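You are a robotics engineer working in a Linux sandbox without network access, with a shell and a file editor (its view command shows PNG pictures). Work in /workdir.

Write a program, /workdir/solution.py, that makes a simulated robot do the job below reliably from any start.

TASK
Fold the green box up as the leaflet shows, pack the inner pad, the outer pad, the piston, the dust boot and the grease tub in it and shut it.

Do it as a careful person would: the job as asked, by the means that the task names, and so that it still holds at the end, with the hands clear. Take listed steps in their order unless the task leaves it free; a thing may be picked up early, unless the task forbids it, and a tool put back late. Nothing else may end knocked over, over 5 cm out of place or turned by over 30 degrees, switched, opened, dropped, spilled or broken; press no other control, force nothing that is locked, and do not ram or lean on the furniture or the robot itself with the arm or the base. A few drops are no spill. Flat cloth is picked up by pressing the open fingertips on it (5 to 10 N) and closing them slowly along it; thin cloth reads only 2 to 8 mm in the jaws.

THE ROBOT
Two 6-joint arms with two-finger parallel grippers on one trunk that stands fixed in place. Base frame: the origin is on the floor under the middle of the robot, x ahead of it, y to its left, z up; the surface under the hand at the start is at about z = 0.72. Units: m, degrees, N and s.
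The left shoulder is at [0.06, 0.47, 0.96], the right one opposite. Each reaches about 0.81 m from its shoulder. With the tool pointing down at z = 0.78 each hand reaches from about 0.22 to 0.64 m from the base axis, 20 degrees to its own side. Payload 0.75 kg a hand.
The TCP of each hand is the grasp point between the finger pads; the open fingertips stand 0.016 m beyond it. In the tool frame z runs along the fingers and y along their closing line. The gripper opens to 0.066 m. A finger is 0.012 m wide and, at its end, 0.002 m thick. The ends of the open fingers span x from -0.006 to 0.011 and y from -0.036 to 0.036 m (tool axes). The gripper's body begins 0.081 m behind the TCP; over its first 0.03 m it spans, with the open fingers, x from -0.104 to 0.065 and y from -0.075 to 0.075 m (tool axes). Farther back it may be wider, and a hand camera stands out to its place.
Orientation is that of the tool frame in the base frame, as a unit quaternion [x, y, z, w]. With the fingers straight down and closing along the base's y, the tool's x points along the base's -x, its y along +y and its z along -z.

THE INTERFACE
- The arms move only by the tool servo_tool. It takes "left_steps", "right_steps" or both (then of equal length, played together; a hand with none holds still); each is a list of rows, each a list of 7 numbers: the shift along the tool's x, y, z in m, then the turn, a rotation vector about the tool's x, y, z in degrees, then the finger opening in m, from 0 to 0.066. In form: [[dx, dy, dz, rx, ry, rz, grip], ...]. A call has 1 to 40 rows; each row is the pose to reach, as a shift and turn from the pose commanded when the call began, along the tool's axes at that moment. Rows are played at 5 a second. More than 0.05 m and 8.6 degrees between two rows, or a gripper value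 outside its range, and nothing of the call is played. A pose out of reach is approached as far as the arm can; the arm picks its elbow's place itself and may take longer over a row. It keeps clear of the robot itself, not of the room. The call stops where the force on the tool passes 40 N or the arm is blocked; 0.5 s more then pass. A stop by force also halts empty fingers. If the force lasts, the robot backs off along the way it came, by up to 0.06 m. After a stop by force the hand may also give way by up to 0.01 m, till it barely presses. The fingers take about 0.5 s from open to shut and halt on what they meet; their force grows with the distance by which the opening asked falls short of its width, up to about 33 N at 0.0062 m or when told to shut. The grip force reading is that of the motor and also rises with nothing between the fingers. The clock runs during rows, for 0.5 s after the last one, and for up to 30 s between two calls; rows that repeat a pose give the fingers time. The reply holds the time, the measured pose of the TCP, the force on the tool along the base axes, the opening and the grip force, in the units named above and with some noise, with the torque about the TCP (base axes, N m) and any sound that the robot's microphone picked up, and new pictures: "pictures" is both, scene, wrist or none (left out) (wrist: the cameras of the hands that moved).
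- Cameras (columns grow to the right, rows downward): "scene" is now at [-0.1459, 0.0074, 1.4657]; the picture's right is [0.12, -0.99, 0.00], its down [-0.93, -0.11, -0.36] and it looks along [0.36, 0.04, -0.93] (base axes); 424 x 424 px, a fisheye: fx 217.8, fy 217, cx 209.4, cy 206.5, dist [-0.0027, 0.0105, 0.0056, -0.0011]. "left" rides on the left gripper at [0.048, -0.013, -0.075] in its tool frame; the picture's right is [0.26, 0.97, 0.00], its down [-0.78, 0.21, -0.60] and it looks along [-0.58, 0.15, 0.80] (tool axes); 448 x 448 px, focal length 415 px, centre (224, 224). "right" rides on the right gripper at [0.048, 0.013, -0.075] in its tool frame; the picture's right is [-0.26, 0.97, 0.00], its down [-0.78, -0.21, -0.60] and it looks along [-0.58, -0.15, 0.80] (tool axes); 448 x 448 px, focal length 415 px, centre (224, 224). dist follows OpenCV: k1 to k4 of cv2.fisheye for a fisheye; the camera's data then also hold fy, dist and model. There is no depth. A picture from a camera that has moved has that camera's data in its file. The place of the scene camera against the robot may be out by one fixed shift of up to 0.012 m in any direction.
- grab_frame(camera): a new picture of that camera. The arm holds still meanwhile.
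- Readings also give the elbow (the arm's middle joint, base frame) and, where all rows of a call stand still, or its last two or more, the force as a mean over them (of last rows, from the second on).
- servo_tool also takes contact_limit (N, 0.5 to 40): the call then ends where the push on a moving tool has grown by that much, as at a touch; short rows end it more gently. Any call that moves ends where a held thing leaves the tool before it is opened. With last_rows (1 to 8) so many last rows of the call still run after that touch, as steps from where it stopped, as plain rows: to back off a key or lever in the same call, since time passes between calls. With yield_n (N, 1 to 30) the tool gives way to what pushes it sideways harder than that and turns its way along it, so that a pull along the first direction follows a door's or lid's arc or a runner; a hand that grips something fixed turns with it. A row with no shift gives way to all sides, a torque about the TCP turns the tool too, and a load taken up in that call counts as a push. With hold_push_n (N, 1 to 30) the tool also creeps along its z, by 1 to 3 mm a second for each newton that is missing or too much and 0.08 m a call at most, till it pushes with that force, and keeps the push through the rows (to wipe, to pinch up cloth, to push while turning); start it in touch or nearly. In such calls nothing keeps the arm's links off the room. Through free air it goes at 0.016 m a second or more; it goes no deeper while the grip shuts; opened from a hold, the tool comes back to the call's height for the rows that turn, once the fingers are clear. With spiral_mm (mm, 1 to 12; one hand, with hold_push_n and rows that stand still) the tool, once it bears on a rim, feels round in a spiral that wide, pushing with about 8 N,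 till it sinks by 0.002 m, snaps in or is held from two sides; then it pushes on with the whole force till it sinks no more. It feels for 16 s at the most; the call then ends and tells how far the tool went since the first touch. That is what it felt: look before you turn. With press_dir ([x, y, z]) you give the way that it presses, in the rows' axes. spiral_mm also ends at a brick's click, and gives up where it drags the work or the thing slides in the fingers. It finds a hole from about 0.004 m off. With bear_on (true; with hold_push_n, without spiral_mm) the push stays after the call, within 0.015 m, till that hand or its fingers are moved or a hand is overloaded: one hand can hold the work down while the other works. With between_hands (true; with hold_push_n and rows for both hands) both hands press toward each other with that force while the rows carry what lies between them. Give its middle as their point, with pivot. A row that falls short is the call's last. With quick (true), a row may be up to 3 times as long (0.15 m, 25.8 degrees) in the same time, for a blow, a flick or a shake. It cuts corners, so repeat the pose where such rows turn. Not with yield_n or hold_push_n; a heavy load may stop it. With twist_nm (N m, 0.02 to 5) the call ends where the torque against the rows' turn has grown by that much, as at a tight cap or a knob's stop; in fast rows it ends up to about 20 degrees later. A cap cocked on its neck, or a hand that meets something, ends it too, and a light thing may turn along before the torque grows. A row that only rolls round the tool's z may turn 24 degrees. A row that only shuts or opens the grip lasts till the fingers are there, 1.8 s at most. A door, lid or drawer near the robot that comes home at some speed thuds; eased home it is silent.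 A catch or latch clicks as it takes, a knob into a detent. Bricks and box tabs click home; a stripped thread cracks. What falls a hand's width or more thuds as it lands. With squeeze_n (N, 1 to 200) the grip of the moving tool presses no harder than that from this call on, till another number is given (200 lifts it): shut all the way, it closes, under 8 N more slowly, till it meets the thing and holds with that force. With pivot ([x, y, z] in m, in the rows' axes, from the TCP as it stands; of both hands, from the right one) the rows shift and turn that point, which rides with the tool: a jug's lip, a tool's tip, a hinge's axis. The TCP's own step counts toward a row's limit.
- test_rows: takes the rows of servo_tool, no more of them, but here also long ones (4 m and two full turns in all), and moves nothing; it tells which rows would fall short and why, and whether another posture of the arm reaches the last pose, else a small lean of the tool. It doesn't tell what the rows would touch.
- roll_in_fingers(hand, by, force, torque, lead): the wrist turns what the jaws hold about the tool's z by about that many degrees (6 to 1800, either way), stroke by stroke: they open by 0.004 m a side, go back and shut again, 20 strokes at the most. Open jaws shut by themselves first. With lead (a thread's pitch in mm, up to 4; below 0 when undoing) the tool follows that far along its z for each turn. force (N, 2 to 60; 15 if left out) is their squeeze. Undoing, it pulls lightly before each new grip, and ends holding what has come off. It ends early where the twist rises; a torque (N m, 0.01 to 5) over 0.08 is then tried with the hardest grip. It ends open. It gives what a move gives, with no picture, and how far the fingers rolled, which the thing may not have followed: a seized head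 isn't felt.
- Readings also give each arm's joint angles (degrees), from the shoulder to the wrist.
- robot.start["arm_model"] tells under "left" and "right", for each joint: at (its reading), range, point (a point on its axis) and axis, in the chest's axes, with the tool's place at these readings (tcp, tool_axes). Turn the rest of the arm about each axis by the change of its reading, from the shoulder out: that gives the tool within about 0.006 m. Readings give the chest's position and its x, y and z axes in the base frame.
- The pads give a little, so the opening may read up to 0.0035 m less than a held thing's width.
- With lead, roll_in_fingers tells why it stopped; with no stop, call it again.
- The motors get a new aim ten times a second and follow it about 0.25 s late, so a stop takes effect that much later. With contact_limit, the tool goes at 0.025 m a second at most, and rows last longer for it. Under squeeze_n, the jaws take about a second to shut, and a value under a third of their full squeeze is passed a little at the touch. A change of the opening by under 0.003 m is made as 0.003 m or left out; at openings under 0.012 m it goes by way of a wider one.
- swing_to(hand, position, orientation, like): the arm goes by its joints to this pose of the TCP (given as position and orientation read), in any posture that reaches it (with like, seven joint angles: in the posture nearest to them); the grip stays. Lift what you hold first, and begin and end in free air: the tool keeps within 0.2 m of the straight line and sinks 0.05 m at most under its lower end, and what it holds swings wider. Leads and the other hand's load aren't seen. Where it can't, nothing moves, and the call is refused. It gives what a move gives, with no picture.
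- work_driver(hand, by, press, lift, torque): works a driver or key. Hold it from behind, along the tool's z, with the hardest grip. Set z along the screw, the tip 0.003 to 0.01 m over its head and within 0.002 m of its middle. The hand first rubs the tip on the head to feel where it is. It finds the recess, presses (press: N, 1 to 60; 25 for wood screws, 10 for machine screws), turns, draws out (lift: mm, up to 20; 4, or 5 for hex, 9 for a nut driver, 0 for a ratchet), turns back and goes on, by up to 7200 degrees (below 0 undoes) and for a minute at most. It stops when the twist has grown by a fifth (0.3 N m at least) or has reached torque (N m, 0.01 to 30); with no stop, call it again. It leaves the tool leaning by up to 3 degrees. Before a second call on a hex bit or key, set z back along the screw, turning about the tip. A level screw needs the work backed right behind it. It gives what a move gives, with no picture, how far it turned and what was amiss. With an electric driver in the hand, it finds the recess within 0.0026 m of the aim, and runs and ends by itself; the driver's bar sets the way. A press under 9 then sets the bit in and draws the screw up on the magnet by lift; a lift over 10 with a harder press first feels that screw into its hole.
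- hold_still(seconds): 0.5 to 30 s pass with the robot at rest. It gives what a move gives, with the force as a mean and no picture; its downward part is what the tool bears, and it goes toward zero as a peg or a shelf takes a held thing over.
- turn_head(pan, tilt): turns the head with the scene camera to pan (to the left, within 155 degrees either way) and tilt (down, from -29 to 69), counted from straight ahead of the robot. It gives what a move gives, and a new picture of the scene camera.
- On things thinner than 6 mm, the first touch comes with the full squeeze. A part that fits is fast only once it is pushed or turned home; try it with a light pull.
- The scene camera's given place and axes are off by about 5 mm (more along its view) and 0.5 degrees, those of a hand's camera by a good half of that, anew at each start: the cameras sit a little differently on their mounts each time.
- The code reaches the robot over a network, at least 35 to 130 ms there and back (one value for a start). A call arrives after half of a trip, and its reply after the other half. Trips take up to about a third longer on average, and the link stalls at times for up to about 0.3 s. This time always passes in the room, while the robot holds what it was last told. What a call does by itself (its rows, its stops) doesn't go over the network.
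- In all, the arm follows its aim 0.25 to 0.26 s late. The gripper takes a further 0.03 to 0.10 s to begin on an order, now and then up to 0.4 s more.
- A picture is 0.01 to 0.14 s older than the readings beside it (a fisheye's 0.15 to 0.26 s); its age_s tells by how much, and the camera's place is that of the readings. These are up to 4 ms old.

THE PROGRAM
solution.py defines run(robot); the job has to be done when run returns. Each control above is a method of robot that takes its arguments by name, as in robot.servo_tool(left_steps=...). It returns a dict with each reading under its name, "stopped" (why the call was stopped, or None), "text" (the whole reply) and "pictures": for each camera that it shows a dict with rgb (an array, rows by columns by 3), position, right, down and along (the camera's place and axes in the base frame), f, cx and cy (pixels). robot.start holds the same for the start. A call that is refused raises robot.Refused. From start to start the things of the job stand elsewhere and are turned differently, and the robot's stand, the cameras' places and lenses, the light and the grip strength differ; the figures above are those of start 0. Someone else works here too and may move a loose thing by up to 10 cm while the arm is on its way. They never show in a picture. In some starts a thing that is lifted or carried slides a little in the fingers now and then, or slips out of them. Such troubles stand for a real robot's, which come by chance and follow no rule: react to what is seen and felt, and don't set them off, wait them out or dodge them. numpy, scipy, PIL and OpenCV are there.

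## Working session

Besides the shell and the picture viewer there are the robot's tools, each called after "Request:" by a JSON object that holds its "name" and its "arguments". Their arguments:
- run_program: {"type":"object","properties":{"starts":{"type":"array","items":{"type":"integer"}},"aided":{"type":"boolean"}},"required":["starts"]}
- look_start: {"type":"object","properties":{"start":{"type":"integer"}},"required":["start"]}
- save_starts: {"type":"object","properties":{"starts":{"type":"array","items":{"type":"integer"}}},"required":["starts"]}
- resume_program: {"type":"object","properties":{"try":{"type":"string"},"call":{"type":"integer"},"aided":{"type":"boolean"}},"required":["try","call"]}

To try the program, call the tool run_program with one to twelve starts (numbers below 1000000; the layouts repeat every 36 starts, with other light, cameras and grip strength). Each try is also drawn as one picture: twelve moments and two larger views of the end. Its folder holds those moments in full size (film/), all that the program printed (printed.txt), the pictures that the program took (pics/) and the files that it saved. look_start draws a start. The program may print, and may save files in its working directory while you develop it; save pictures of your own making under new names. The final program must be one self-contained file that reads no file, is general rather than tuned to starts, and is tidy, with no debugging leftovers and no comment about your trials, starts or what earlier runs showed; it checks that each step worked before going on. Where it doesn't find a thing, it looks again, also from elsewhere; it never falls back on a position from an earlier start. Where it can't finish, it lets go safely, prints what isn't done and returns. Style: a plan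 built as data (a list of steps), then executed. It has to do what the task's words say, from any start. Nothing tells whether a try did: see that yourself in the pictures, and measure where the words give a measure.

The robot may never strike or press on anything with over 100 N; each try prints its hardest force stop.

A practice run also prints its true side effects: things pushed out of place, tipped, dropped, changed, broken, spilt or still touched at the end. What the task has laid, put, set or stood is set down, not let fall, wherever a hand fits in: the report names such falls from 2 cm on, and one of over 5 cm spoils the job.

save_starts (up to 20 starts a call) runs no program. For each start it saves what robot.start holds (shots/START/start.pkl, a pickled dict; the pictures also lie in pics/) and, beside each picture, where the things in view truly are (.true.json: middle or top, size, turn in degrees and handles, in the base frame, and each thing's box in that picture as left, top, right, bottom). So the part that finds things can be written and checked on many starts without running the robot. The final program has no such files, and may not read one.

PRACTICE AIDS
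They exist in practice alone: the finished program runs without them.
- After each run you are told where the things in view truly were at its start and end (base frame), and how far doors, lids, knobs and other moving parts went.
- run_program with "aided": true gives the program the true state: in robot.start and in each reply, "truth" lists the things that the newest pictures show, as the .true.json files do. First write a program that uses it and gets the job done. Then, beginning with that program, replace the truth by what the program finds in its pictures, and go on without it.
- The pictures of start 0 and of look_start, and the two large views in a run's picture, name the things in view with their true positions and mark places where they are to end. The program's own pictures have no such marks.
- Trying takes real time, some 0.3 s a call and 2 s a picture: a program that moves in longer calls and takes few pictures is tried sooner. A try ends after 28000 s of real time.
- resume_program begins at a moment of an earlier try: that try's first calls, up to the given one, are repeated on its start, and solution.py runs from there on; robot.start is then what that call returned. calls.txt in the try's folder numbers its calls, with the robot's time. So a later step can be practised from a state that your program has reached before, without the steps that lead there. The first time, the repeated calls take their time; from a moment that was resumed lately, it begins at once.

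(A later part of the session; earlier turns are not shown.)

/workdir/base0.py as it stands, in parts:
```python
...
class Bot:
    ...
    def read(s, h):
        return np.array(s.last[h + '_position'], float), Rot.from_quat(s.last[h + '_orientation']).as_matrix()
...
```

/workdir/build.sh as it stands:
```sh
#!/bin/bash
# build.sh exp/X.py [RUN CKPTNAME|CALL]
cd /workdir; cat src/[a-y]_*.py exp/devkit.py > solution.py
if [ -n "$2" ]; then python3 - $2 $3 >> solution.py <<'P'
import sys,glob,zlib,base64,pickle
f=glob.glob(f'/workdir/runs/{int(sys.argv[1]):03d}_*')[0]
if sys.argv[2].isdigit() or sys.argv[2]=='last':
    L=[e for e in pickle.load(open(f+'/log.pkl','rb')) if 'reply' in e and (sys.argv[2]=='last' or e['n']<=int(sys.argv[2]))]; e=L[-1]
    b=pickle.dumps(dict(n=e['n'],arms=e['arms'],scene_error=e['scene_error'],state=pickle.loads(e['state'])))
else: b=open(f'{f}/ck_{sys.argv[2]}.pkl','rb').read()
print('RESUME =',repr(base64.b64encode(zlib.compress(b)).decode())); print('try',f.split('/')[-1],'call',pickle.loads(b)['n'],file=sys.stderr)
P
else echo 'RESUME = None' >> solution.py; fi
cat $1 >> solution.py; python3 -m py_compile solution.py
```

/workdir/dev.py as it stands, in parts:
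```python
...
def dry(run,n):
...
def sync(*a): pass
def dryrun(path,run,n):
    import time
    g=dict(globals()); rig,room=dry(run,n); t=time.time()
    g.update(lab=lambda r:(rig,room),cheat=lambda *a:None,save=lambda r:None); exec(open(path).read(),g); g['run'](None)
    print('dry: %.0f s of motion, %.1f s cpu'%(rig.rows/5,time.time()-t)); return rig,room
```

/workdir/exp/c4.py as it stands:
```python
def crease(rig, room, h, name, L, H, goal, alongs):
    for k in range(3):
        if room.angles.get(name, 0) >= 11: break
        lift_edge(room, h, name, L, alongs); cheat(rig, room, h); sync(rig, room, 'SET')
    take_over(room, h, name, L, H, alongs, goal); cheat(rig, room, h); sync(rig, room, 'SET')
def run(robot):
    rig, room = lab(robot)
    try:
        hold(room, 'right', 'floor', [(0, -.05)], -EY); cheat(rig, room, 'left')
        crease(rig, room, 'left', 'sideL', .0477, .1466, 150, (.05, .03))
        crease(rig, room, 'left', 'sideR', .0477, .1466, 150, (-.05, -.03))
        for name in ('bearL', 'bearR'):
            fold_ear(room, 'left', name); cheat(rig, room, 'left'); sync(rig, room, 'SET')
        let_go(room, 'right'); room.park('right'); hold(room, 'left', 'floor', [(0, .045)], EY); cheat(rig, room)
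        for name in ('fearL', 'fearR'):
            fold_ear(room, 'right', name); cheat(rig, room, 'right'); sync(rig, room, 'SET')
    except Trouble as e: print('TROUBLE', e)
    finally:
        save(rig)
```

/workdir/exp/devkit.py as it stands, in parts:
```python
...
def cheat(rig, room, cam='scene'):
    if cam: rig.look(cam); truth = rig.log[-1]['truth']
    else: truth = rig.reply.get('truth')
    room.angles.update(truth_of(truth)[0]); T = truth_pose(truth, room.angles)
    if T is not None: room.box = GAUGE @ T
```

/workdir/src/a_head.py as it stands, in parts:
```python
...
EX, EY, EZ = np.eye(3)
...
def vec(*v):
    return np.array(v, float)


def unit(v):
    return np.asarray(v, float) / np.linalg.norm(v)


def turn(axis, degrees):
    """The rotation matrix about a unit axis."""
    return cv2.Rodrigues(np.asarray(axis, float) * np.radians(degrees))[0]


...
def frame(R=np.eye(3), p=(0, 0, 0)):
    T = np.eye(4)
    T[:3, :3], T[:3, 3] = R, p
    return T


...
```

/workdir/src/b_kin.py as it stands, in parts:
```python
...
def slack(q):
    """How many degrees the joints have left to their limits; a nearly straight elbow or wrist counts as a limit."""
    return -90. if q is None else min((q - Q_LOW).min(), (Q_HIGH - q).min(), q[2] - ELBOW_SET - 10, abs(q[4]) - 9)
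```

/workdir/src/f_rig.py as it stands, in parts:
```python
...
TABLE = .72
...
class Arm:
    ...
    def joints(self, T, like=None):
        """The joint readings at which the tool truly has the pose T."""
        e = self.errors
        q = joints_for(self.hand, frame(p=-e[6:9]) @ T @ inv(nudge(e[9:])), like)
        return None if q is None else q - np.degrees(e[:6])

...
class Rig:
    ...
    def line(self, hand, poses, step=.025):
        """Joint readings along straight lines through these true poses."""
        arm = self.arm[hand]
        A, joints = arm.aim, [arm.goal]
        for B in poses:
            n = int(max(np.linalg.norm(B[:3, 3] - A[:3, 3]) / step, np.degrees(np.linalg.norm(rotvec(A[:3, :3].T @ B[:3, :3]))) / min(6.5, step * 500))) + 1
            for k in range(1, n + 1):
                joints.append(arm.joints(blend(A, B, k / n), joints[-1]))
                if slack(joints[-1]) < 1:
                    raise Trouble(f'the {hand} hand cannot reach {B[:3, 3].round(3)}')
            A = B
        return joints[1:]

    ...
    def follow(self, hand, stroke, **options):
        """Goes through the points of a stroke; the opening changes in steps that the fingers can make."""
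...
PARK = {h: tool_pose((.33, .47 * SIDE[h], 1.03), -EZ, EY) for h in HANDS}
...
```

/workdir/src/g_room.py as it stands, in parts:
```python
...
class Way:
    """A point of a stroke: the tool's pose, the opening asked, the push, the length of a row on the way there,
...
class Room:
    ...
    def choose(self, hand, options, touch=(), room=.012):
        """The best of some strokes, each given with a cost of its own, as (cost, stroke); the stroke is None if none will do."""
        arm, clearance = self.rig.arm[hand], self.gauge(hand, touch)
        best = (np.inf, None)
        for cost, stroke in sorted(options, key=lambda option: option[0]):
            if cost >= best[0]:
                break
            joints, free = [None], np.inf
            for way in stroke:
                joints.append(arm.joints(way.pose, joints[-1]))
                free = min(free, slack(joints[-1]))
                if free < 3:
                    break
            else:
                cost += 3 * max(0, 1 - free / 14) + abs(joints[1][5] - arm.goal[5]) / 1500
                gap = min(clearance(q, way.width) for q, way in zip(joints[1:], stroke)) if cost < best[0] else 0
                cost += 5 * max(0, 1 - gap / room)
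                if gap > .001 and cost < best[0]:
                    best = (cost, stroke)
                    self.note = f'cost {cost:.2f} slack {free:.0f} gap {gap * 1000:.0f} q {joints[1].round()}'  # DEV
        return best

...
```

```bash
cd /workdir && cat >> dev.py <<'E'
def scan(path,run,n,poses):
    import io,contextlib,re
    for x,y,yaw in poses:
        g=dict(globals()); rig,room=dry(run,n); room.box=frame(turn(EZ,yaw),(x,y,TABLE))
        for h,a in rig.arm.items(): a.q=a.goal=a.joints(PARK[h]); a.command=PARK[h]
        g.update(lab=lambda r:(rig,room),cheat=lambda *a:None,save=lambda r:None); exec(open(path).read(),g); o=io.StringIO()
        with contextlib.redirect_stdout(o): g['run'](None)
        t=o.getvalue(); c=[float(v) for v in re.findall(r'cost (\S+)',t)]
        print(x,y,yaw,'sum %.1f'%sum(c),' '.join('%.1f'%v for v in c),*re.findall('TROUBLE.*',t))
E
python3 -c "
from dev import *
scan('exp/c4.py',21,32,[(x,y,a) for a in (-10,0,10) for x in (.375,.39) for y in (.05,.08)])"
```

```text
0.375 0.05 -10 sum 22.2 0.1 5.0 3.0 2.8 2.5 1.0 1.0 0.1 5.0 1.6
0.375 0.08 -10 sum 21.3 0.1 5.0 3.4 1.7 1.6 1.0 0.6 0.1 5.6 2.2
0.39 0.05 -10 sum 0.6 0.1 0.1 0.4 TROUBLE the left hand cannot get at the sideR
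0.39 0.08 -10 sum 14.5 0.1 0.1 0.4 2.4 2.3 0.5 1.0 0.1 5.0 2.6
0.375 0.05 0 sum 0.1 0.1 TROUBLE the left hand cannot get at the sideL
0.375 0.08 0 sum 0.1 0.1 TROUBLE the left hand cannot get at the sideL
0.39 0.05 0 sum 5.7 0.1 3.1 2.5 TROUBLE the left hand cannot get at the sideR
0.39 0.08 0 sum 7.5 0.1 3.1 2.5 1.8 TROUBLE the left hand cannot reach [0.511 0.135 0.803]
0.375 0.05 10 sum 0.1 0.1 TROUBLE the left hand cannot get at the sideL
0.375 0.08 10 sum 0.1 0.1 TROUBLE the left hand cannot get at the sideL
0.39 0.05 10 sum 0.1 0.1 TROUBLE the left hand cannot get at the sideL
0.39 0.08 10 sum 15.7 0.2 6.2 5.2 4.1 TROUBLE the left hand cannot reach [0.499 0.157 0.803]
```

```bash
cd /workdir && cat >> src/k_shift.py <<'E'


def drag(room, hand, spot, goal, force=12.):
    """Slides the box without turning it, by the fingertip that holds it at a spot."""
    arm = room.rig.arm[hand]
    way = (goal - room.box[:3, 3]) * (1, 1, 0)
    there = frame(p=way) @ arm.aim
    room.rig.follow(hand, [Way(there, 0., force * (.6 * unit(way) - EZ), .01, wait=1), Way(there, 0., -force * EZ, wait=1)])
    room.box = frame(p=way) @ room.box
E
python3 - <<'E'
def sub(p,a,b):
    s=open(p).read(); assert a in s,(p,a); open(p,'w').write(s.replace(a,b))
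sub('exp/c4.py',"-EY); cheat(rig, room, 'left')","-EY); drag(room, 'right', None, vec(.403, .13, 0), 17); cheat(rig, room, 'left'); sync(rig, room, 'dragged')")
sub('exp/c4.py',"EY); cheat(rig, room)\n","EY); drag(room, 'left', None, vec(.392, .065, 0), 17); cheat(rig, room); sync(rig, room, 'dragged')\n")
sub('src/g_room.py',"""                if free < 3:
                    break""","""                if free < 3.5:
                    break""")
sub('src/f_rig.py',"if slack(joints[-1]) < 1:","if slack(joints[-1]) < -1:")
E
python3 -c "
from dev import *
dryrun('exp/c4.py',21,32)" && ./build.sh exp/c4.py 21 32
```

```text
floor right [ 0.01  0.37 -0.93] cost 0.09 slack 15 gap 16 q [50. 48. 67. 18. 48. 43.]
sideL left [ 0.03 -0.   -1.  ] cost 0.12 slack 21 gap 17 q [ 52.  19. 119.  -0.  41. 142.]
sideL left [ 0.05 -0.14 -0.99] cost 0.72 slack 14 gap 13 q [ 52.  18. 120.   7.  33. -44.]
sideR left [-0.04 -0.14 -0.99] cost 3.10 slack 5 gap 16 q [ 28.  47.  65.  11.  65. 113.]
TROUBLE the left hand cannot reach [0.525 0.183 0.803]
dry: 49 s of motion, 0.7 s cputry 021_start34 call 32
```

Request:
{"name": "resume_program", "arguments": {"try": "021_start34", "call": 32, "aided": true}}

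```text
start 34: the program ran to its end; ended at 100 s after 21 calls; force stops 0; side effects: pad box is still touched; picture: runs/025_start34/film.png
truly, at the start (base frame, m): green box middle [0.419, 0.02, 0.721], turned -4.0 degrees; inner pad middle [0.285, -0.14, 0.728], turned -55.0 degrees; green box inside top [0.419, 0.022, 0.723], turned -4.0 degrees; outer pad middle [0.587, -0.21, 0.728], turned -152.0 degrees; piston middle [0.32, -0.273, 0.733], turned 165.0 degrees; dust boot middle [0.4, -0.21, 0.728], turned -4.0 degrees; grease tub middle [0.615, -0.116, 0.732], turned -122.0 degrees; green box back wall middle [0.426, 0.12, 0.721], turned to -0.0 degrees (shut 90.0, open 0.0); green box left side middle [0.293, 0.028, 0.721], turned to 0.0 degrees (shut 90.0, open 0.0); green box front wall middle [0.412, -0.081, 0.721], turned to -0.0 degrees (shut 90.0, open 0.0); green box right side middle [0.544, 0.011, 0.721], turned to 0.0 degrees (shut 90.0, open 0.0); green box left back ear middle [0.3, 0.128, 0.721], turned to 0.0 degrees (shut 90.0, open 0.0); green box right back ear middle [0.551, 0.111, 0.721], turned to 0.0 degrees (shut 90.0, open 0.0); green box wall top middle [0.41, -0.108, 0.721], turned to -0.0 degrees (shut 90.0, open 0.0); green box lid middle [0.432, 0.216, 0.721], turned to 0.0 degrees (shut 90.0, open 0.0); green box left front ear middle [0.286, -0.074, 0.721], turned to -0.0 degrees (shut 90.0, open 0.0)
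truly, at the end (base frame, m): green box middle [0.407, 0.125, 0.721], turned -2.0 degrees; inner pad middle [0.285, -0.14, 0.728], turned -55.0 degrees; green box inside top [0.407, 0.127, 0.723], turned -2.0 degrees; outer pad middle [0.587, -0.21, 0.728], turned -152.0 degrees; piston middle [0.32, -0.273, 0.733], turned 165.0 degrees; dust boot middle [0.4, -0.21, 0.728], turned -4.0 degrees; green box front wall middle [0.404, 0.024, 0.722], turned to 0.1 degrees (shut 90.0, open 0.0); green box wall top middle [0.403, -0.003, 0.722], turned to -0.1 degrees (shut 90.0, open 0.0); green box left side middle [0.299, 0.128, 0.745], turned to 74.5 degrees (shut 90.0, open 0.0); green box left back ear middle [0.298, 0.228, 0.743], turned to -9.3 degrees (shut 90.0, open 0.0); green box inner wall middle [0.402, -0.03, 0.722], turned to 0.1 degrees (shut 90.0, open 0.0); green box left front ear middle [0.292, 0.026, 0.743], turned to -9.3 degrees (shut 90.0, open 0.0); green box right front ear middle [0.53, 0.019, 0.722], turned to 0.0 degrees (shut 90.0, open 0.0); green box right side middle [0.533, 0.121, 0.722], turned to 0.4 degrees (shut 90.0, open 0.0); green box back wall middle [0.41, 0.226, 0.722], turned to 0.1 degrees (shut 90.0, open 0.0); green box left lid wing middle [0.298, 0.328, 0.722], turned to 0.4 degrees (shut 90.0, open 0.0)
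truly, parts that move: green box back wall turns from 90 (shut) to 0 (open) degrees: -0 at the start, -0 to 0.1 on the way, 0.1 at the end; green box left side turns from 90 (shut) to 0 (open) degrees: 0 at the start, 0 to 145.5 on the way, 74.5 at the end; green box front wall turns from 90 (shut) to 0 (open) degrees: -0 at the start, -0 to 0.2 on the way, 0.1 at the end; green box right side turns from 90 (shut) to 0 (open) degrees: 0 at the start, 0 to 0.4 on the way, 0.4 at the end; green box left back ear turns from 90 (shut) to 0 (open) degrees: 0 at the start, -22.9 to 0.1 on the way, -9.3 at the end; green box right back ear turns from 90 (shut) to 0 (open) degrees: 0 at the start, 0 to 0 on the way, 0 at the end; green box wall top turns from 90 (shut) to 0 (open) degrees: -0 at the start, -0.1 to -0 on the way, -0.1 at the end; green box lid turns from 90 (shut) to 0 (open) degrees: 0 at the start, 0 to 0 on the way, 0 at the end
floor right [ 0.01  0.37 -0.93] cost 0.09 slack 15 gap 16 q [50. 48. 67. 18. 48. 43.]
36 dragged    |  | 407 126 721 y-1 t0
sideL left [ 0.03 -0.   -1.  ] cost 0.12 slack 21 gap 12 q [ 52.  19. 118.  -0.  41. 141.]
44 lifted     tip -112 51 18.1 miss 0.1 0.8 -0.7 F -18 7 20 w 57.0 g 6 | sideL 45 | 407 126 721 y-2 t0
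46 SET        | sideL 18 | 407 125 721 y-2 t0
sideL left [ 0.05 -0.14 -0.99] cost 0.87 slack 13 gap 12 q [ 49.  17. 123.   8.  32. -48.]
49 arc        tip -99 50 28.3 miss 0.3 0.4 0.2 F -7 3 -11 w 65.9 g 0 | sideL 52 | 407 125 721 y-2 t0
50 arc        tip -71 50 38.9 miss -0.2 0.1 -0.7 F -14 8 3 w 65.9 g 0 | sideL 89 | 407 125 721 y-2 t0
51 arc        tip -40 50 24.2 miss -1.9 0.2 1.2 F -16 7 20 w 65.9 g 1 | bearL -23 sideL 146 fearL -23 | 407 125 721 y-2 t0
52 arc        tip -88 51 89.7 miss -0.5 0.8 1.5 F -1 2 -9 w 65.9 g 0 | sideL 74 bearL -9 fearL -9 | 407 125 721 y-2 t0
53 SET        | sideL 74 bearL -9 fearL -9 | 407 125 721 y-2 t0
TROUBLE the left hand cannot get at the sideR
```

```bash
cd /workdir && ls -la . src exp && wc -l src/*.py
```

```text
.:
total 41216
drwxr-xr-x 10 agent agent     4096 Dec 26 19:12 .
drwxr-xr-x 22 root  root      4096 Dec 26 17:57 ..
drwxr-xr-x  2 agent agent     4096 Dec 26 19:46 __pycache__
-rw-r--r--  1 agent agent     1547 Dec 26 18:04 base0.py
-rwxr-xr-x  1 agent agent      858 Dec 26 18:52 build.sh
-rw-r--r--  1 agent agent     2473 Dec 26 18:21 bundle.py
-rw-r--r--  1 agent agent 42048488 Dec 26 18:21 cal4.pkl
-rw-r--r--  1 agent agent     3564 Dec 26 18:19 calfit.py
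-rw-r--r--  1 agent agent     3670 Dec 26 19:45 dev.py
-rw-r--r--  1 agent agent     2006 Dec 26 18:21 errfit.py
drwxr-xr-x  2 agent agent     4096 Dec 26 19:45 exp
-rw-r--r--  1 agent agent     1137 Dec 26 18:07 geo.py
drwxr-xr-x  2 agent agent     4096 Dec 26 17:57 pics
-rw-r--r--  1 agent agent     2503 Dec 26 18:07 rect.py
drwxr-xr-x 25 agent agent     4096 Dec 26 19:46 runs
drwxr-xr-x 38 agent agent     4096 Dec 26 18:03 shots
-rw-r--r--  1 agent agent    64473 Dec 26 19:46 solution.py
drwxr-xr-x  2 agent agent     4096 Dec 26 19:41 src
drwxr-xr-x  3 agent agent     4096 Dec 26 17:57 start0
-rw-r--r--  1 agent agent      702 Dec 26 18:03 tab.py
-rw-r--r--  1 agent agent     2644 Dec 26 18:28 tipfit.py
-rw-r--r--  1 agent agent      756 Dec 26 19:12 top.py
drwxr-xr-x  2 agent agent     4096 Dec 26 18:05 v

exp:
total 88
drwxr-xr-x  2 agent agent 4096 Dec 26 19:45 .
drwxr-xr-x 10 agent agent 4096 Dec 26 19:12 ..
-rw-r--r--  1 agent agent 1505 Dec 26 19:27 c1.py
-rw-r--r--  1 agent agent  855 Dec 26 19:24 c2.py
-rw-r--r--  1 agent agent 1986 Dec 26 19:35 c3.py
-rw-r--r--  1 agent agent 1200 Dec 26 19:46 c4.py
-rw-r--r--  1 agent agent 1659 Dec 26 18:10 calib.py
-rw-r--r--  1 agent agent 5901 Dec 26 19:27 devkit.py
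-rw-r--r--  1 agent agent 3913 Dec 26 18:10 e_move0.old
-rw-r--r--  1 agent agent 1650 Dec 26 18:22 fric.py
-rw-r--r--  1 agent agent 5205 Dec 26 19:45 m_crease_onehand.old
-rw-r--r--  1 agent agent 1503 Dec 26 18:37 side1.py
-rw-r--r--  1 agent agent  957 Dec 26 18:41 side2.py
-rw-r--r--  1 agent agent 1316 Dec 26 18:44 side3.py
-rw-r--r--  1 agent agent 1335 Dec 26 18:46 side4.py
-rw-r--r--  1 agent agent 1615 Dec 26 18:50 side5.py
-rw-r--r--  1 agent agent 1543 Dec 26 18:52 side6.py
-rw-r--r--  1 agent agent 2515 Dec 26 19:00 side7.py
-rw-r--r--  1 agent agent 1579 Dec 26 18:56 side8.py
-rw-r--r--  1 agent agent 1371 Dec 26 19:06 side9.py

src:
total 80
drwxr-xr-x  2 agent agent  4096 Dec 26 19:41 .
drwxr-xr-x 10 agent agent  4096 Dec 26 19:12 ..
-rw-r--r--  1 agent agent  1305 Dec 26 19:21 a_head.py
-rw-r--r--  1 agent agent  2483 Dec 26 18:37 b_kin.py
-rw-r--r--  1 agent agent  2490 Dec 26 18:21 c_model.py
-rw-r--r--  1 agent agent  7343 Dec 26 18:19 d_see.py
-rw-r--r--  1 agent agent  8081 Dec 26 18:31 e_fit.py
-rw-r--r--  1 agent agent 12638 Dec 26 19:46 f_rig.py
-rw-r--r--  1 agent agent  7570 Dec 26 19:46 g_room.py
-rw-r--r--  1 agent agent  4128 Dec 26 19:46 k_shift.py
-rw-r--r--  1 agent agent  5756 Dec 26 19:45 m_crease.py
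-rw-r--r--  1 agent agent  3138 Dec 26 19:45 n_ears.py
   59 src/a_head.py
   51 src/b_kin.py
   47 src/c_model.py
  147 src/d_see.py
  145 src/e_fit.py
  256 src/f_rig.py
  159 src/g_room.py
   72 src/k_shift.py
  108 src/m_crease.py
   56 src/n_ears.py
 1100 total
```

```bash
cd /workdir && cat src/a_head.py src/b_kin.py src/c_model.py src/f_rig.py
```

```text
import numpy as np
import cv2
from scipy.spatial.transform import Rotation

HANDS = ('left', 'right')
OTHER = {'left': 'right', 'right': 'left'}
EX, EY, EZ = np.eye(3)


# ---------------------------------------------------------------- rigid motions

def vec(*v):
    return np.array(v, float)


def unit(v):
    return np.asarray(v, float) / np.linalg.norm(v)


def turn(axis, degrees):
    """The rotation matrix about a unit axis."""
    return cv2.Rodrigues(np.asarray(axis, float) * np.radians(degrees))[0]


def rotvec(R):
    """The rotation vector of a matrix, in radians."""
    return Rotation.from_matrix(R).as_rotvec()


def frame(R=np.eye(3), p=(0, 0, 0)):
    T = np.eye(4)
    T[:3, :3], T[:3, 3] = R, p
    return T


def inv(T):
    return frame(T[:3, :3].T, -T[:3, :3].T @ T[:3, 3])


def apply(T, points):
    return np.asarray(points, float) @ T[:3, :3].T + T[:3, 3]


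def hinge(axis, point, degrees):
    """The motion that turns about a line."""
    R = turn(axis, degrees)
    return frame(R, point - R @ point)


def blend(A, B, s):
    """The pose a share s of the way from A to B."""
    w = rotvec(A[:3, :3].T @ B[:3, :3])
    return frame(A[:3, :3] @ cv2.Rodrigues(w * s)[0], A[:3, 3] + s * (B[:3, 3] - A[:3, 3]))


def wrap(degrees):
    return (degrees + 180) % 360 - 180


# ---------------------------------------------------------------- the arms' geometry

UPPER, ELBOW_SET, FORE, HAND = np.hypot(.3, .06), np.degrees(np.arctan2(.06, .3)), .3, .2
Q_LOW, Q_HIGH = vec(-175, -104, 2, -175, -105, -175), vec(175, 70, 178, 175, 126, 175)
SIDE = {'left': 1., 'right': -1.}
SHOULDER = {h: vec(.06, .47 * SIDE[h], .96) for h in HANDS}
MIRROR = np.diag([1., -1., 1.])


def links(hand, q):
    """The tool's pose, and a point and the axis of each joint, at the joint angles q (degrees)."""
    s = SIDE[hand]
    A = turn(EZ, -s * q[0])
    elbow = SHOULDER[hand] + A @ turn(EY, q[1] + ELBOW_SET) @ EZ * UPPER
    B = A @ turn(EY, q[1] + q[2] - 90)
    wrist = elbow + B[:, 0] * FORE
    C = B @ turn(EX, -s * q[3]) @ turn(EY, q[4])
    T = frame(C @ turn(EX, -s * q[5]) @ turn(EY, 90), wrist + C[:, 0] * HAND)
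    points = np.array([SHOULDER[hand], SHOULDER[hand], elbow, wrist, wrist, wrist])
    axes = np.array([-s * EZ, A[:, 1], A[:, 1], -s * B[:, 0], C[:, 1], -s * C[:, 0]])
    return T, points, axes


def jacobian(hand, q):
    """Shift and turn of the TCP for each radian of each joint."""
    T, points, axes = links(hand, q)
    return np.vstack([np.cross(axes, T[:3, 3] - points).T, axes.T])


def joints_for(hand, T, like=None):
    """The joint angles that give the tool pose T (elbow up), or None if the wrist cannot get there."""
    s = SIDE[hand]
    w = T[:3, 3] - T[:3, 2] * HAND - SHOULDER[hand]
    d = np.linalg.norm(w)
    if not .05 < d < UPPER + FORE - 1e-4:
        return None
    q0 = -s * np.degrees(np.arctan2(w[1], w[0]))
    rise = np.degrees(np.arcsin(w[2] / d))
    q1 = 90 - rise - np.degrees(np.arccos((UPPER ** 2 + d * d - FORE ** 2) / (2 * UPPER * d))) - ELBOW_SET
    q2 = 180 + ELBOW_SET - np.degrees(np.arccos((UPPER ** 2 + FORE ** 2 - d * d) / (2 * UPPER * FORE)))
    M = (turn(EZ, -s * q0) @ turn(EY, q1 + q2 - 90)).T @ T[:3, :3] @ turn(EY, -90)
    a, b, c = np.degrees([np.arctan2(M[1, 0], -M[2, 0]), np.arccos(np.clip(M[0, 0], -1, 1)), np.arctan2(M[0, 1], M[0, 2])])
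    both = [vec(q0, q1, q2, -s * a, b, -s * c), vec(q0, q1, q2, wrap(180 - s * a), -b, wrap(180 - s * c))]
    return both[0] if like is None else min(both, key=lambda q: np.abs(q - like).sum())


def slack(q):
    """How many degrees the joints have left to their limits; a nearly straight elbow or wrist counts as a limit."""
    return -90. if q is None else min((q - Q_LOW).min(), (Q_HIGH - q).min(), q[2] - ELBOW_SET - 10, abs(q[4]) - 9)


# ---------------------------------------------------------------- the box's geometry
# Box axes: origin under the middle of the floor, X along the front wall, Y toward the lid, Z up.

CARD = .003


def _both(half):
    return half + [(-x, y) for x, y in half[::-1]]


def _panels():
    """name: (parent, hinge point, hinge axis, outline), all in the flat blank, from millimetres."""
    table = {
        'floor': (None, (0, 0), EX, _both([(101.5, -76.5), (101.5, 76.5)])),
        'front': ('floor', (0, -76.5), -EX, _both([(101.5, -124.7), (101.5, -76.5)])),
        'top': ('front', (0, -124.7), -EX, _both([(98.5, -131.5), (98.5, -124.7)])),
        'inner': ('top', (0, -131.5), -EX, _both([(38.5, -176.3), (40, -179.3), (71.5, -179.3), (73.5, -176.3), (94.7, -176.3), (98.7, -131.5)])),
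        'back': ('floor', (0, 76.5), EX, _both([(101.5, 76.5), (101.5, 124.7)])),
        'lid': ('back', (0, 124.7), EX, _both([(97.5, 124.7), (97.5, 267.8)])),
        'flap': ('lid', (0, 267.8), EX, _both([(91.8, 267.8), (81, 307.2)])),
    }
    for s, tag in ((-1, 'L'), (1, 'R')):
        def put(name, parent, point, axis, outline):
            table[name + tag] = (parent, (s * point[0], point[1]), axis, [(s * x, y) for x, y in outline][::s])
        put('side', 'floor', (101.5, 0), -s * EY, [(101.5, -73.3), (149.2, -73.3), (149.2, 73.3), (101.5, 73.3)])
        put('fear', 'side' + tag, (126, -73.3), -EX, [(104.3, -132.4), (137, -132.4), (147.2, -113), (147.2, -73.3), (104.3, -73.3)])
        put('bear', 'side' + tag, (126, 73.3), EX, [(104.3, 73.3), (147.2, 73.3), (147.2, 108), (137, 128.3), (104.3, 128.3)])
        put('wing', 'lid', (97.2, 196), -s * EY, [(97.2, 130.5), (103, 131.8), (110, 135.1), (117, 142), (125, 152.9), (137, 173.3), (137, 246), (97.2, 260.1)])
    return {name: (parent, vec(*point, 1.5) / 1000, axis, np.array(outline, float) / 1000)
            for name, (parent, point, axis, outline) in table.items()}


PANELS = _panels()
FOLDS = [name for name in PANELS if name != 'floor']
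SLOTS = [np.array([(s * x, y) for x, y in ((37.6, -71.8), (74, -71.8), (74, -67.4), (37.6, -67.4))][::s]) / 1000 for s in (-1, 1)]


def panel_frames(angles):
    """Where each panel's flat coordinates go in box axes, at these fold angles (degrees)."""
    F = {'floor': np.eye(4)}
    for name in FOLDS:
        parent, point, axis, _ = PANELS[name]
        a = angles.get(name, 0.)
        F[name] = F[parent] @ hinge(axis, point, a) if a else F[parent]
    return F


# ---------------------------------------------------------------- the robot

TABLE = .72
STIFFNESS = vec(200, 280, 380, 40, 100, 20)
FRICTION = vec(.15, 1.1, .45, .3, .35, .25)
SAG = vec(0, 2.7, .7, 0, 0, 0)


class Trouble(Exception):
    """A step did not work."""


class Arm:
    """What is known of one arm: its readings, its last command, and how both differ from the truth."""

    def __init__(self, hand):
        self.hand = hand
        self.errors = np.zeros(15)
        self.mount = CAMERA[hand]
        self.lead = np.array([-FRICTION, FRICTION])
        self.way = np.zeros(6)
        self.q = self.goal = self.command = self.read = self.grip = self.width = None

    def true_pose(self, q, errors=None):
        e = self.errors if errors is None else errors
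        return frame(p=e[6:9]) @ links(self.hand, q + np.degrees(e[:6]))[0] @ nudge(e[9:])

    def joints(self, T, like=None):
        """The joint readings at which the tool truly has the pose T."""
        e = self.errors
        q = joints_for(self.hand, frame(p=-e[6:9]) @ T @ inv(nudge(e[9:])), like)
        return None if q is None else q - np.degrees(e[:6])

    @property
    def pose(self):
        return self.true_pose(self.q)

    @property
    def aim(self):
        return self.true_pose(self.goal)

    def push(self, q, force):
        """How far the joints must be told to go on for the fingertips to push with this force."""
        J = jacobian(self.hand, q)
        lever = links(self.hand, q)[0][:3, :3] @ TIP
        return np.degrees(J.T @ np.r_[force, np.cross(lever, force)] / STIFFNESS)

    def ahead(self, q):
        """The lead that the joints need against their sag, and against their friction the way that they go now."""
        T, points, axes = links(self.hand, q)
        sag = SAG * (np.cross(apply(T, (0, 0, -.1)) - points, EZ) * axes).sum(1)
        return sag + self.lead.mean(0) + self.way * (self.lead[1] - self.lead[0]) / 2


class Rig:
    """Moves the tools along true paths, and takes pictures."""

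    def __init__(self, robot):
        self.robot = robot
        self.arm = {h: Arm(h) for h in HANDS}
        self.scene_error = np.eye(4)
        self.log = []
        self.take(robot.start)
        for arm in self.arm.values():
            arm.command, arm.goal, arm.grip = arm.read, arm.q, arm.width

    def take(self, reply):
        self.reply = reply
        for h, arm in self.arm.items():
            q = np.delete(reply[h + '_joint angles'], 2)
            arm.read = frame(Rotation.from_quat(reply[h + '_orientation']).as_matrix(), reply[h + '_position'])
            J = jacobian(h, q)[:3]
            miss = arm.read[:3, 3] - links(h, q)[0][:3, 3]
            arm.q = q + np.degrees(J.T @ np.linalg.solve(J @ J.T + .05 * np.eye(3), miss))
            arm.width, arm.force = reply[h + '_gripper_width'], np.array(reply[h + '_contact_force'])
        self.log.append(dict(reply={k: v for k, v in reply.items() if k != 'pictures'}, n=self.robot.n, state=pickle.dumps(getattr(self, 'state', None)), scene_error=self.scene_error, arms={h: pickle.loads(pickle.dumps(vars(a))) for h, a in self.arm.items()}))  # DEV

    def swing(self, hand, T):
        arm = self.arm[hand]
        q = joints_for(hand, T)
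        self.take(self.robot.swing_to(hand=hand, position=T[:3, 3].tolist(), orientation=Rotation.from_matrix(T[:3, :3]).as_quat().tolist(),
                                      like=np.insert(q, 2, 0).tolist()))
        arm.way, arm.command, arm.goal = np.zeros(6), T, q

    def send(self, tracks, **options):
        """Plays commanded poses with openings, a list for each hand."""
        length = max(map(len, tracks.values()))
        tracks = {h: track + track[-1:] * (length - len(track)) for h, track in tracks.items()}
        done = 0
        while done < length:
            count = min(40, length - done)
            for h, track in tracks.items():
                for k in range(1, count):
                    if np.linalg.norm(rotvec(self.arm[h].command[:3, :3].T @ track[done + k][0][:3, :3])) > np.radians(100):
                        count = min(count, k)
            steps = {}
            for h, track in tracks.items():
                moves = [(inv(self.arm[h].command) @ T, grip) for T, grip in track[done:done + count]]
                steps[h + '_steps'] = [[*D[:3, 3].tolist(), *np.degrees(rotvec(D[:3, :3])).tolist(), float(grip)] for D, grip in moves]
                self.arm[h].command, self.arm[h].grip = track[done + count - 1]
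            self.take(self.robot.servo_tool(**steps, **options))
            done += count
            if self.reply['stopped'] or any('out of reach' in key for key in self.reply):
                print('stopped:', self.reply['stopped'], [v for k, v in self.reply.items() if 'out of reach' in k])  # DEV
                for h in tracks:
                    arm = self.arm[h]
                    arm.command, arm.goal, arm.way = arm.read, arm.q, np.zeros(6)
                return False
        return True

    def track(self, hand, joints, grip=None, force=None, after=()):
        """The commands that take the joints through these readings, after some that are still to be sent."""
        arm = self.arm[hand]
        grips = np.broadcast_to(arm.grip if grip is None else grip, len(joints))
        forces = np.broadcast_to(np.zeros(3) if force is None else force, (len(joints), 3))
        rows, last, held = [], after[-1][0] if after else arm.command, arm.goal.copy()
        for q, grip, force in zip(joints, grips, forces):
            moved = np.abs(q - held) > .12
            arm.way, held = np.where(moved, np.sign(q - held), arm.way), np.where(moved, q, held)
            T = links(hand, q + arm.ahead(q) + arm.push(q, force))[0]
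            D = inv(last) @ T
            n = int(max(np.linalg.norm(D[:3, 3]) / .049, np.degrees(np.linalg.norm(rotvec(D[:3, :3]))) / 8.5)) + 1
            rows += [(blend(last, T, k / n), grip) for k in range(1, n + 1)]
            last = T
        arm.goal = joints[-1]
        return rows

    def line(self, hand, poses, step=.025):
        """Joint readings along straight lines through these true poses."""
        arm = self.arm[hand]
        A, joints = arm.aim, [arm.goal]
        for B in poses:
            n = int(max(np.linalg.norm(B[:3, 3] - A[:3, 3]) / step, np.degrees(np.linalg.norm(rotvec(A[:3, :3].T @ B[:3, :3]))) / min(6.5, step * 500))) + 1
            for k in range(1, n + 1):
                joints.append(arm.joints(blend(A, B, k / n), joints[-1]))
                if slack(joints[-1]) < -1:
                    raise Trouble(f'the {hand} hand cannot reach {B[:3, 3].round(3)}')
            A = B
        return joints[1:]

    def sweep(self, hand, q):
        """Joint readings along a straight line in the joints."""
        start = self.arm[hand].goal
        poses = [links(hand, start + (q - start) * s)[0] for s in np.linspace(0, 1, 13)]
        cost = max(max(np.linalg.norm(B[:3, 3] - A[:3, 3]) / .04, np.degrees(np.linalg.norm(rotvec(A[:3, :3].T @ B[:3, :3]))) / 7.5)
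                   for A, B in zip(poses, poses[1:]))
        n = int(12 * cost) + 1
        return [start + (q - start) * k / n for k in range(1, n + 1)]

    def move(self, hand, poses, step=.025, grip=None, force=None, **options):
        poses = poses if isinstance(poses, list) else [poses]
        return self.send({hand: self.track(hand, self.line(hand, poses, step), grip, force)}, **options)

    def follow(self, hand, stroke, **options):
        """Goes through the points of a stroke; the opening changes in steps that the fingers can make."""
        arm, rows = self.arm[hand], []
        before = given = arm.grip
        for way in stroke:
            joints, grips = self.line(hand, [way.pose], way.step), []
            for grip in np.linspace(before, way.grip, len(joints) + 1)[1:]:
                if abs(grip - given) >= .003 or grip == way.grip in (0, WIDE):
                    given = grip
                grips.append(given)
            rows += self.track(hand, joints, grips, way.force, rows)
            rows += rows[-1:] * way.wait
            before = way.grip
        return self.send({hand: rows}, **options)

    def settle(self, hand, within=.0012, tries=3):
        """In free air: brings the joints to their goal, and learns their friction on the way."""
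        arm = self.arm[hand]
        for _ in range(tries):
            miss = arm.goal - arm.q
            if np.linalg.norm(apply(arm.aim, TIP) - apply(arm.pose, TIP)) < within:
                break
            for j in np.flatnonzero(np.abs(miss) > .1):
                if arm.way[j]:
                    arm.lead[int(arm.way[j] > 0), j] += .5 * miss[j]
                arm.way[j] = np.sign(miss[j])
            self.send({hand: self.track(hand, [arm.goal])})

    def look(self, camera):
        """A new picture, with the camera where it truly is."""
        reply = self.robot.grab_frame(camera=camera)
        view = View(reply['pictures'][camera])
        if camera == 'scene':
            view.pose = view.pose @ self.scene_error
        else:
            arm = self.arm[camera]
            view.hand, view.q = camera, arm.q
            view.pose = arm.pose @ arm.mount
            view.hidden = finger_mask(view, arm.mount, arm.width)
        self.log.append(dict(snap=camera, pic=reply['pictures'][camera], truth=reply.get('truth'), pose=view.pose, hidden=np.packbits(view.hidden > 0), q=getattr(view, 'q', None)))  # DEV
        return view


def tool_pose(tip, z, y, finger=0, width=0.):
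    """The tool's pose with a fingertip (the one at +y or -y; 0 for the middle) at tip, its z as given and its y as near to y as may be."""
    z = unit(z)
    y = unit(np.asarray(y, float) - z * np.dot(y, z))
    R = np.array([np.cross(y, z), y, z]).T
    return frame(R, tip - R @ (TIP + EY * finger * width / 2))


PARK = {h: tool_pose((.33, .47 * SIDE[h], 1.03), -EZ, EY) for h in HANDS}


def calibrate(rig, views, scene, pose):
    """Finds the errors of both arms' readings, and of the scene camera's place, from pictures of the flat blank. Gives the blank's pose."""
    for h, arm in rig.arm.items():
        arm.mount = find_mount(h, [v for v in views if v.hand == h])
    spread = np.r_[np.tile(np.r_[np.radians([.8, 1, 1, 2.5, 2, 2.5]), [.004] * 3, [.004] * 3, [.006] * 3], 2), .02, .02, .05]

    def unpack(x):
        return {'left': x[:15], 'right': x[15:30]}, frame(turn(EZ, yaw_of(pose) + np.degrees(x[32])), pose[:3, 3] + (x[30], x[31], 0))

    x, seen = np.zeros(33), []
    for rough in (True, False):
        errors, box = unpack(x)
        seen = []
        for view in views:
            arm = rig.arm[view.hand]
            view.pose, view.hidden = arm.true_pose(view.q, errors[view.hand]) @ arm.mount, finger_mask(view, arm.mount, WIDE)
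            guess = find_blank(view, TABLE, box, .07)[0] if rough else box
            fit = Fit([view], guess, box_spread=(1e-5, .01), camera_spread=(.02, 4.), reaches=(24, 16, 12, 8, 5, 3, 3) if rough else (8, 5, 3, 3))
            if fit.count > 60 and fit.share > .6:
                spread_of_view = np.linalg.inv(fit.information[6:, 6:] + np.eye(6)) + np.diag([.0005 ** 2] * 3 + [.0015 ** 2] * 3)
                seen.append((view, inv(fit.cameras[0]) @ fit.pose, np.linalg.cholesky(np.linalg.inv(spread_of_view)).T))

        def misses(x):
            errors, box = unpack(x)
            out = [x / spread]
            for view, box_in_camera, weight in seen:
                arm = rig.arm[view.hand]
                D = box_in_camera @ inv(box) @ arm.true_pose(view.q, errors[view.hand]) @ arm.mount
                out.append(weight @ np.r_[D[:3, 3], cv2.Rodrigues(D[:3, :3])[0][:, 0]])
            return np.concatenate(out)

        for scale in (100, 10, 3, 3):
            r = misses(x)
            J = np.array([(misses(x + 1e-6 * e) - r) / 1e-6 for e in np.eye(33)]).T
            w = np.r_[np.ones(33), np.repeat(1 / (1 + (r[33:].reshape(-1, 6) ** 2).mean(1) / scale ** 2), 6)]
            x = x - np.linalg.solve(J.T @ (J * w[:, None]), J.T @ (w * r))
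    errors, box = unpack(x)
    for h, arm in rig.arm.items():
        arm.errors = errors[h]
    print('calibration', [v.hand[0] for v, _, _ in seen], np.sqrt((r[33:].reshape(-1, 6) ** 2).mean(1)).round(1))  # DEV
    scene.pose = scene.pose @ inv(rig.scene_error)
    given = scene.pose
    scene.pose = box @ inv(pose) @ given
    fit = Fit([scene], box, box_spread=(1e-5, .01), camera_spread=(.01, .7))
    rig.scene_error = inv(given) @ fit.cameras[0]
    scene.pose = fit.cameras[0]
    return box, {h: sum(v.hand == h for v, _, _ in seen) for h in HANDS}
```

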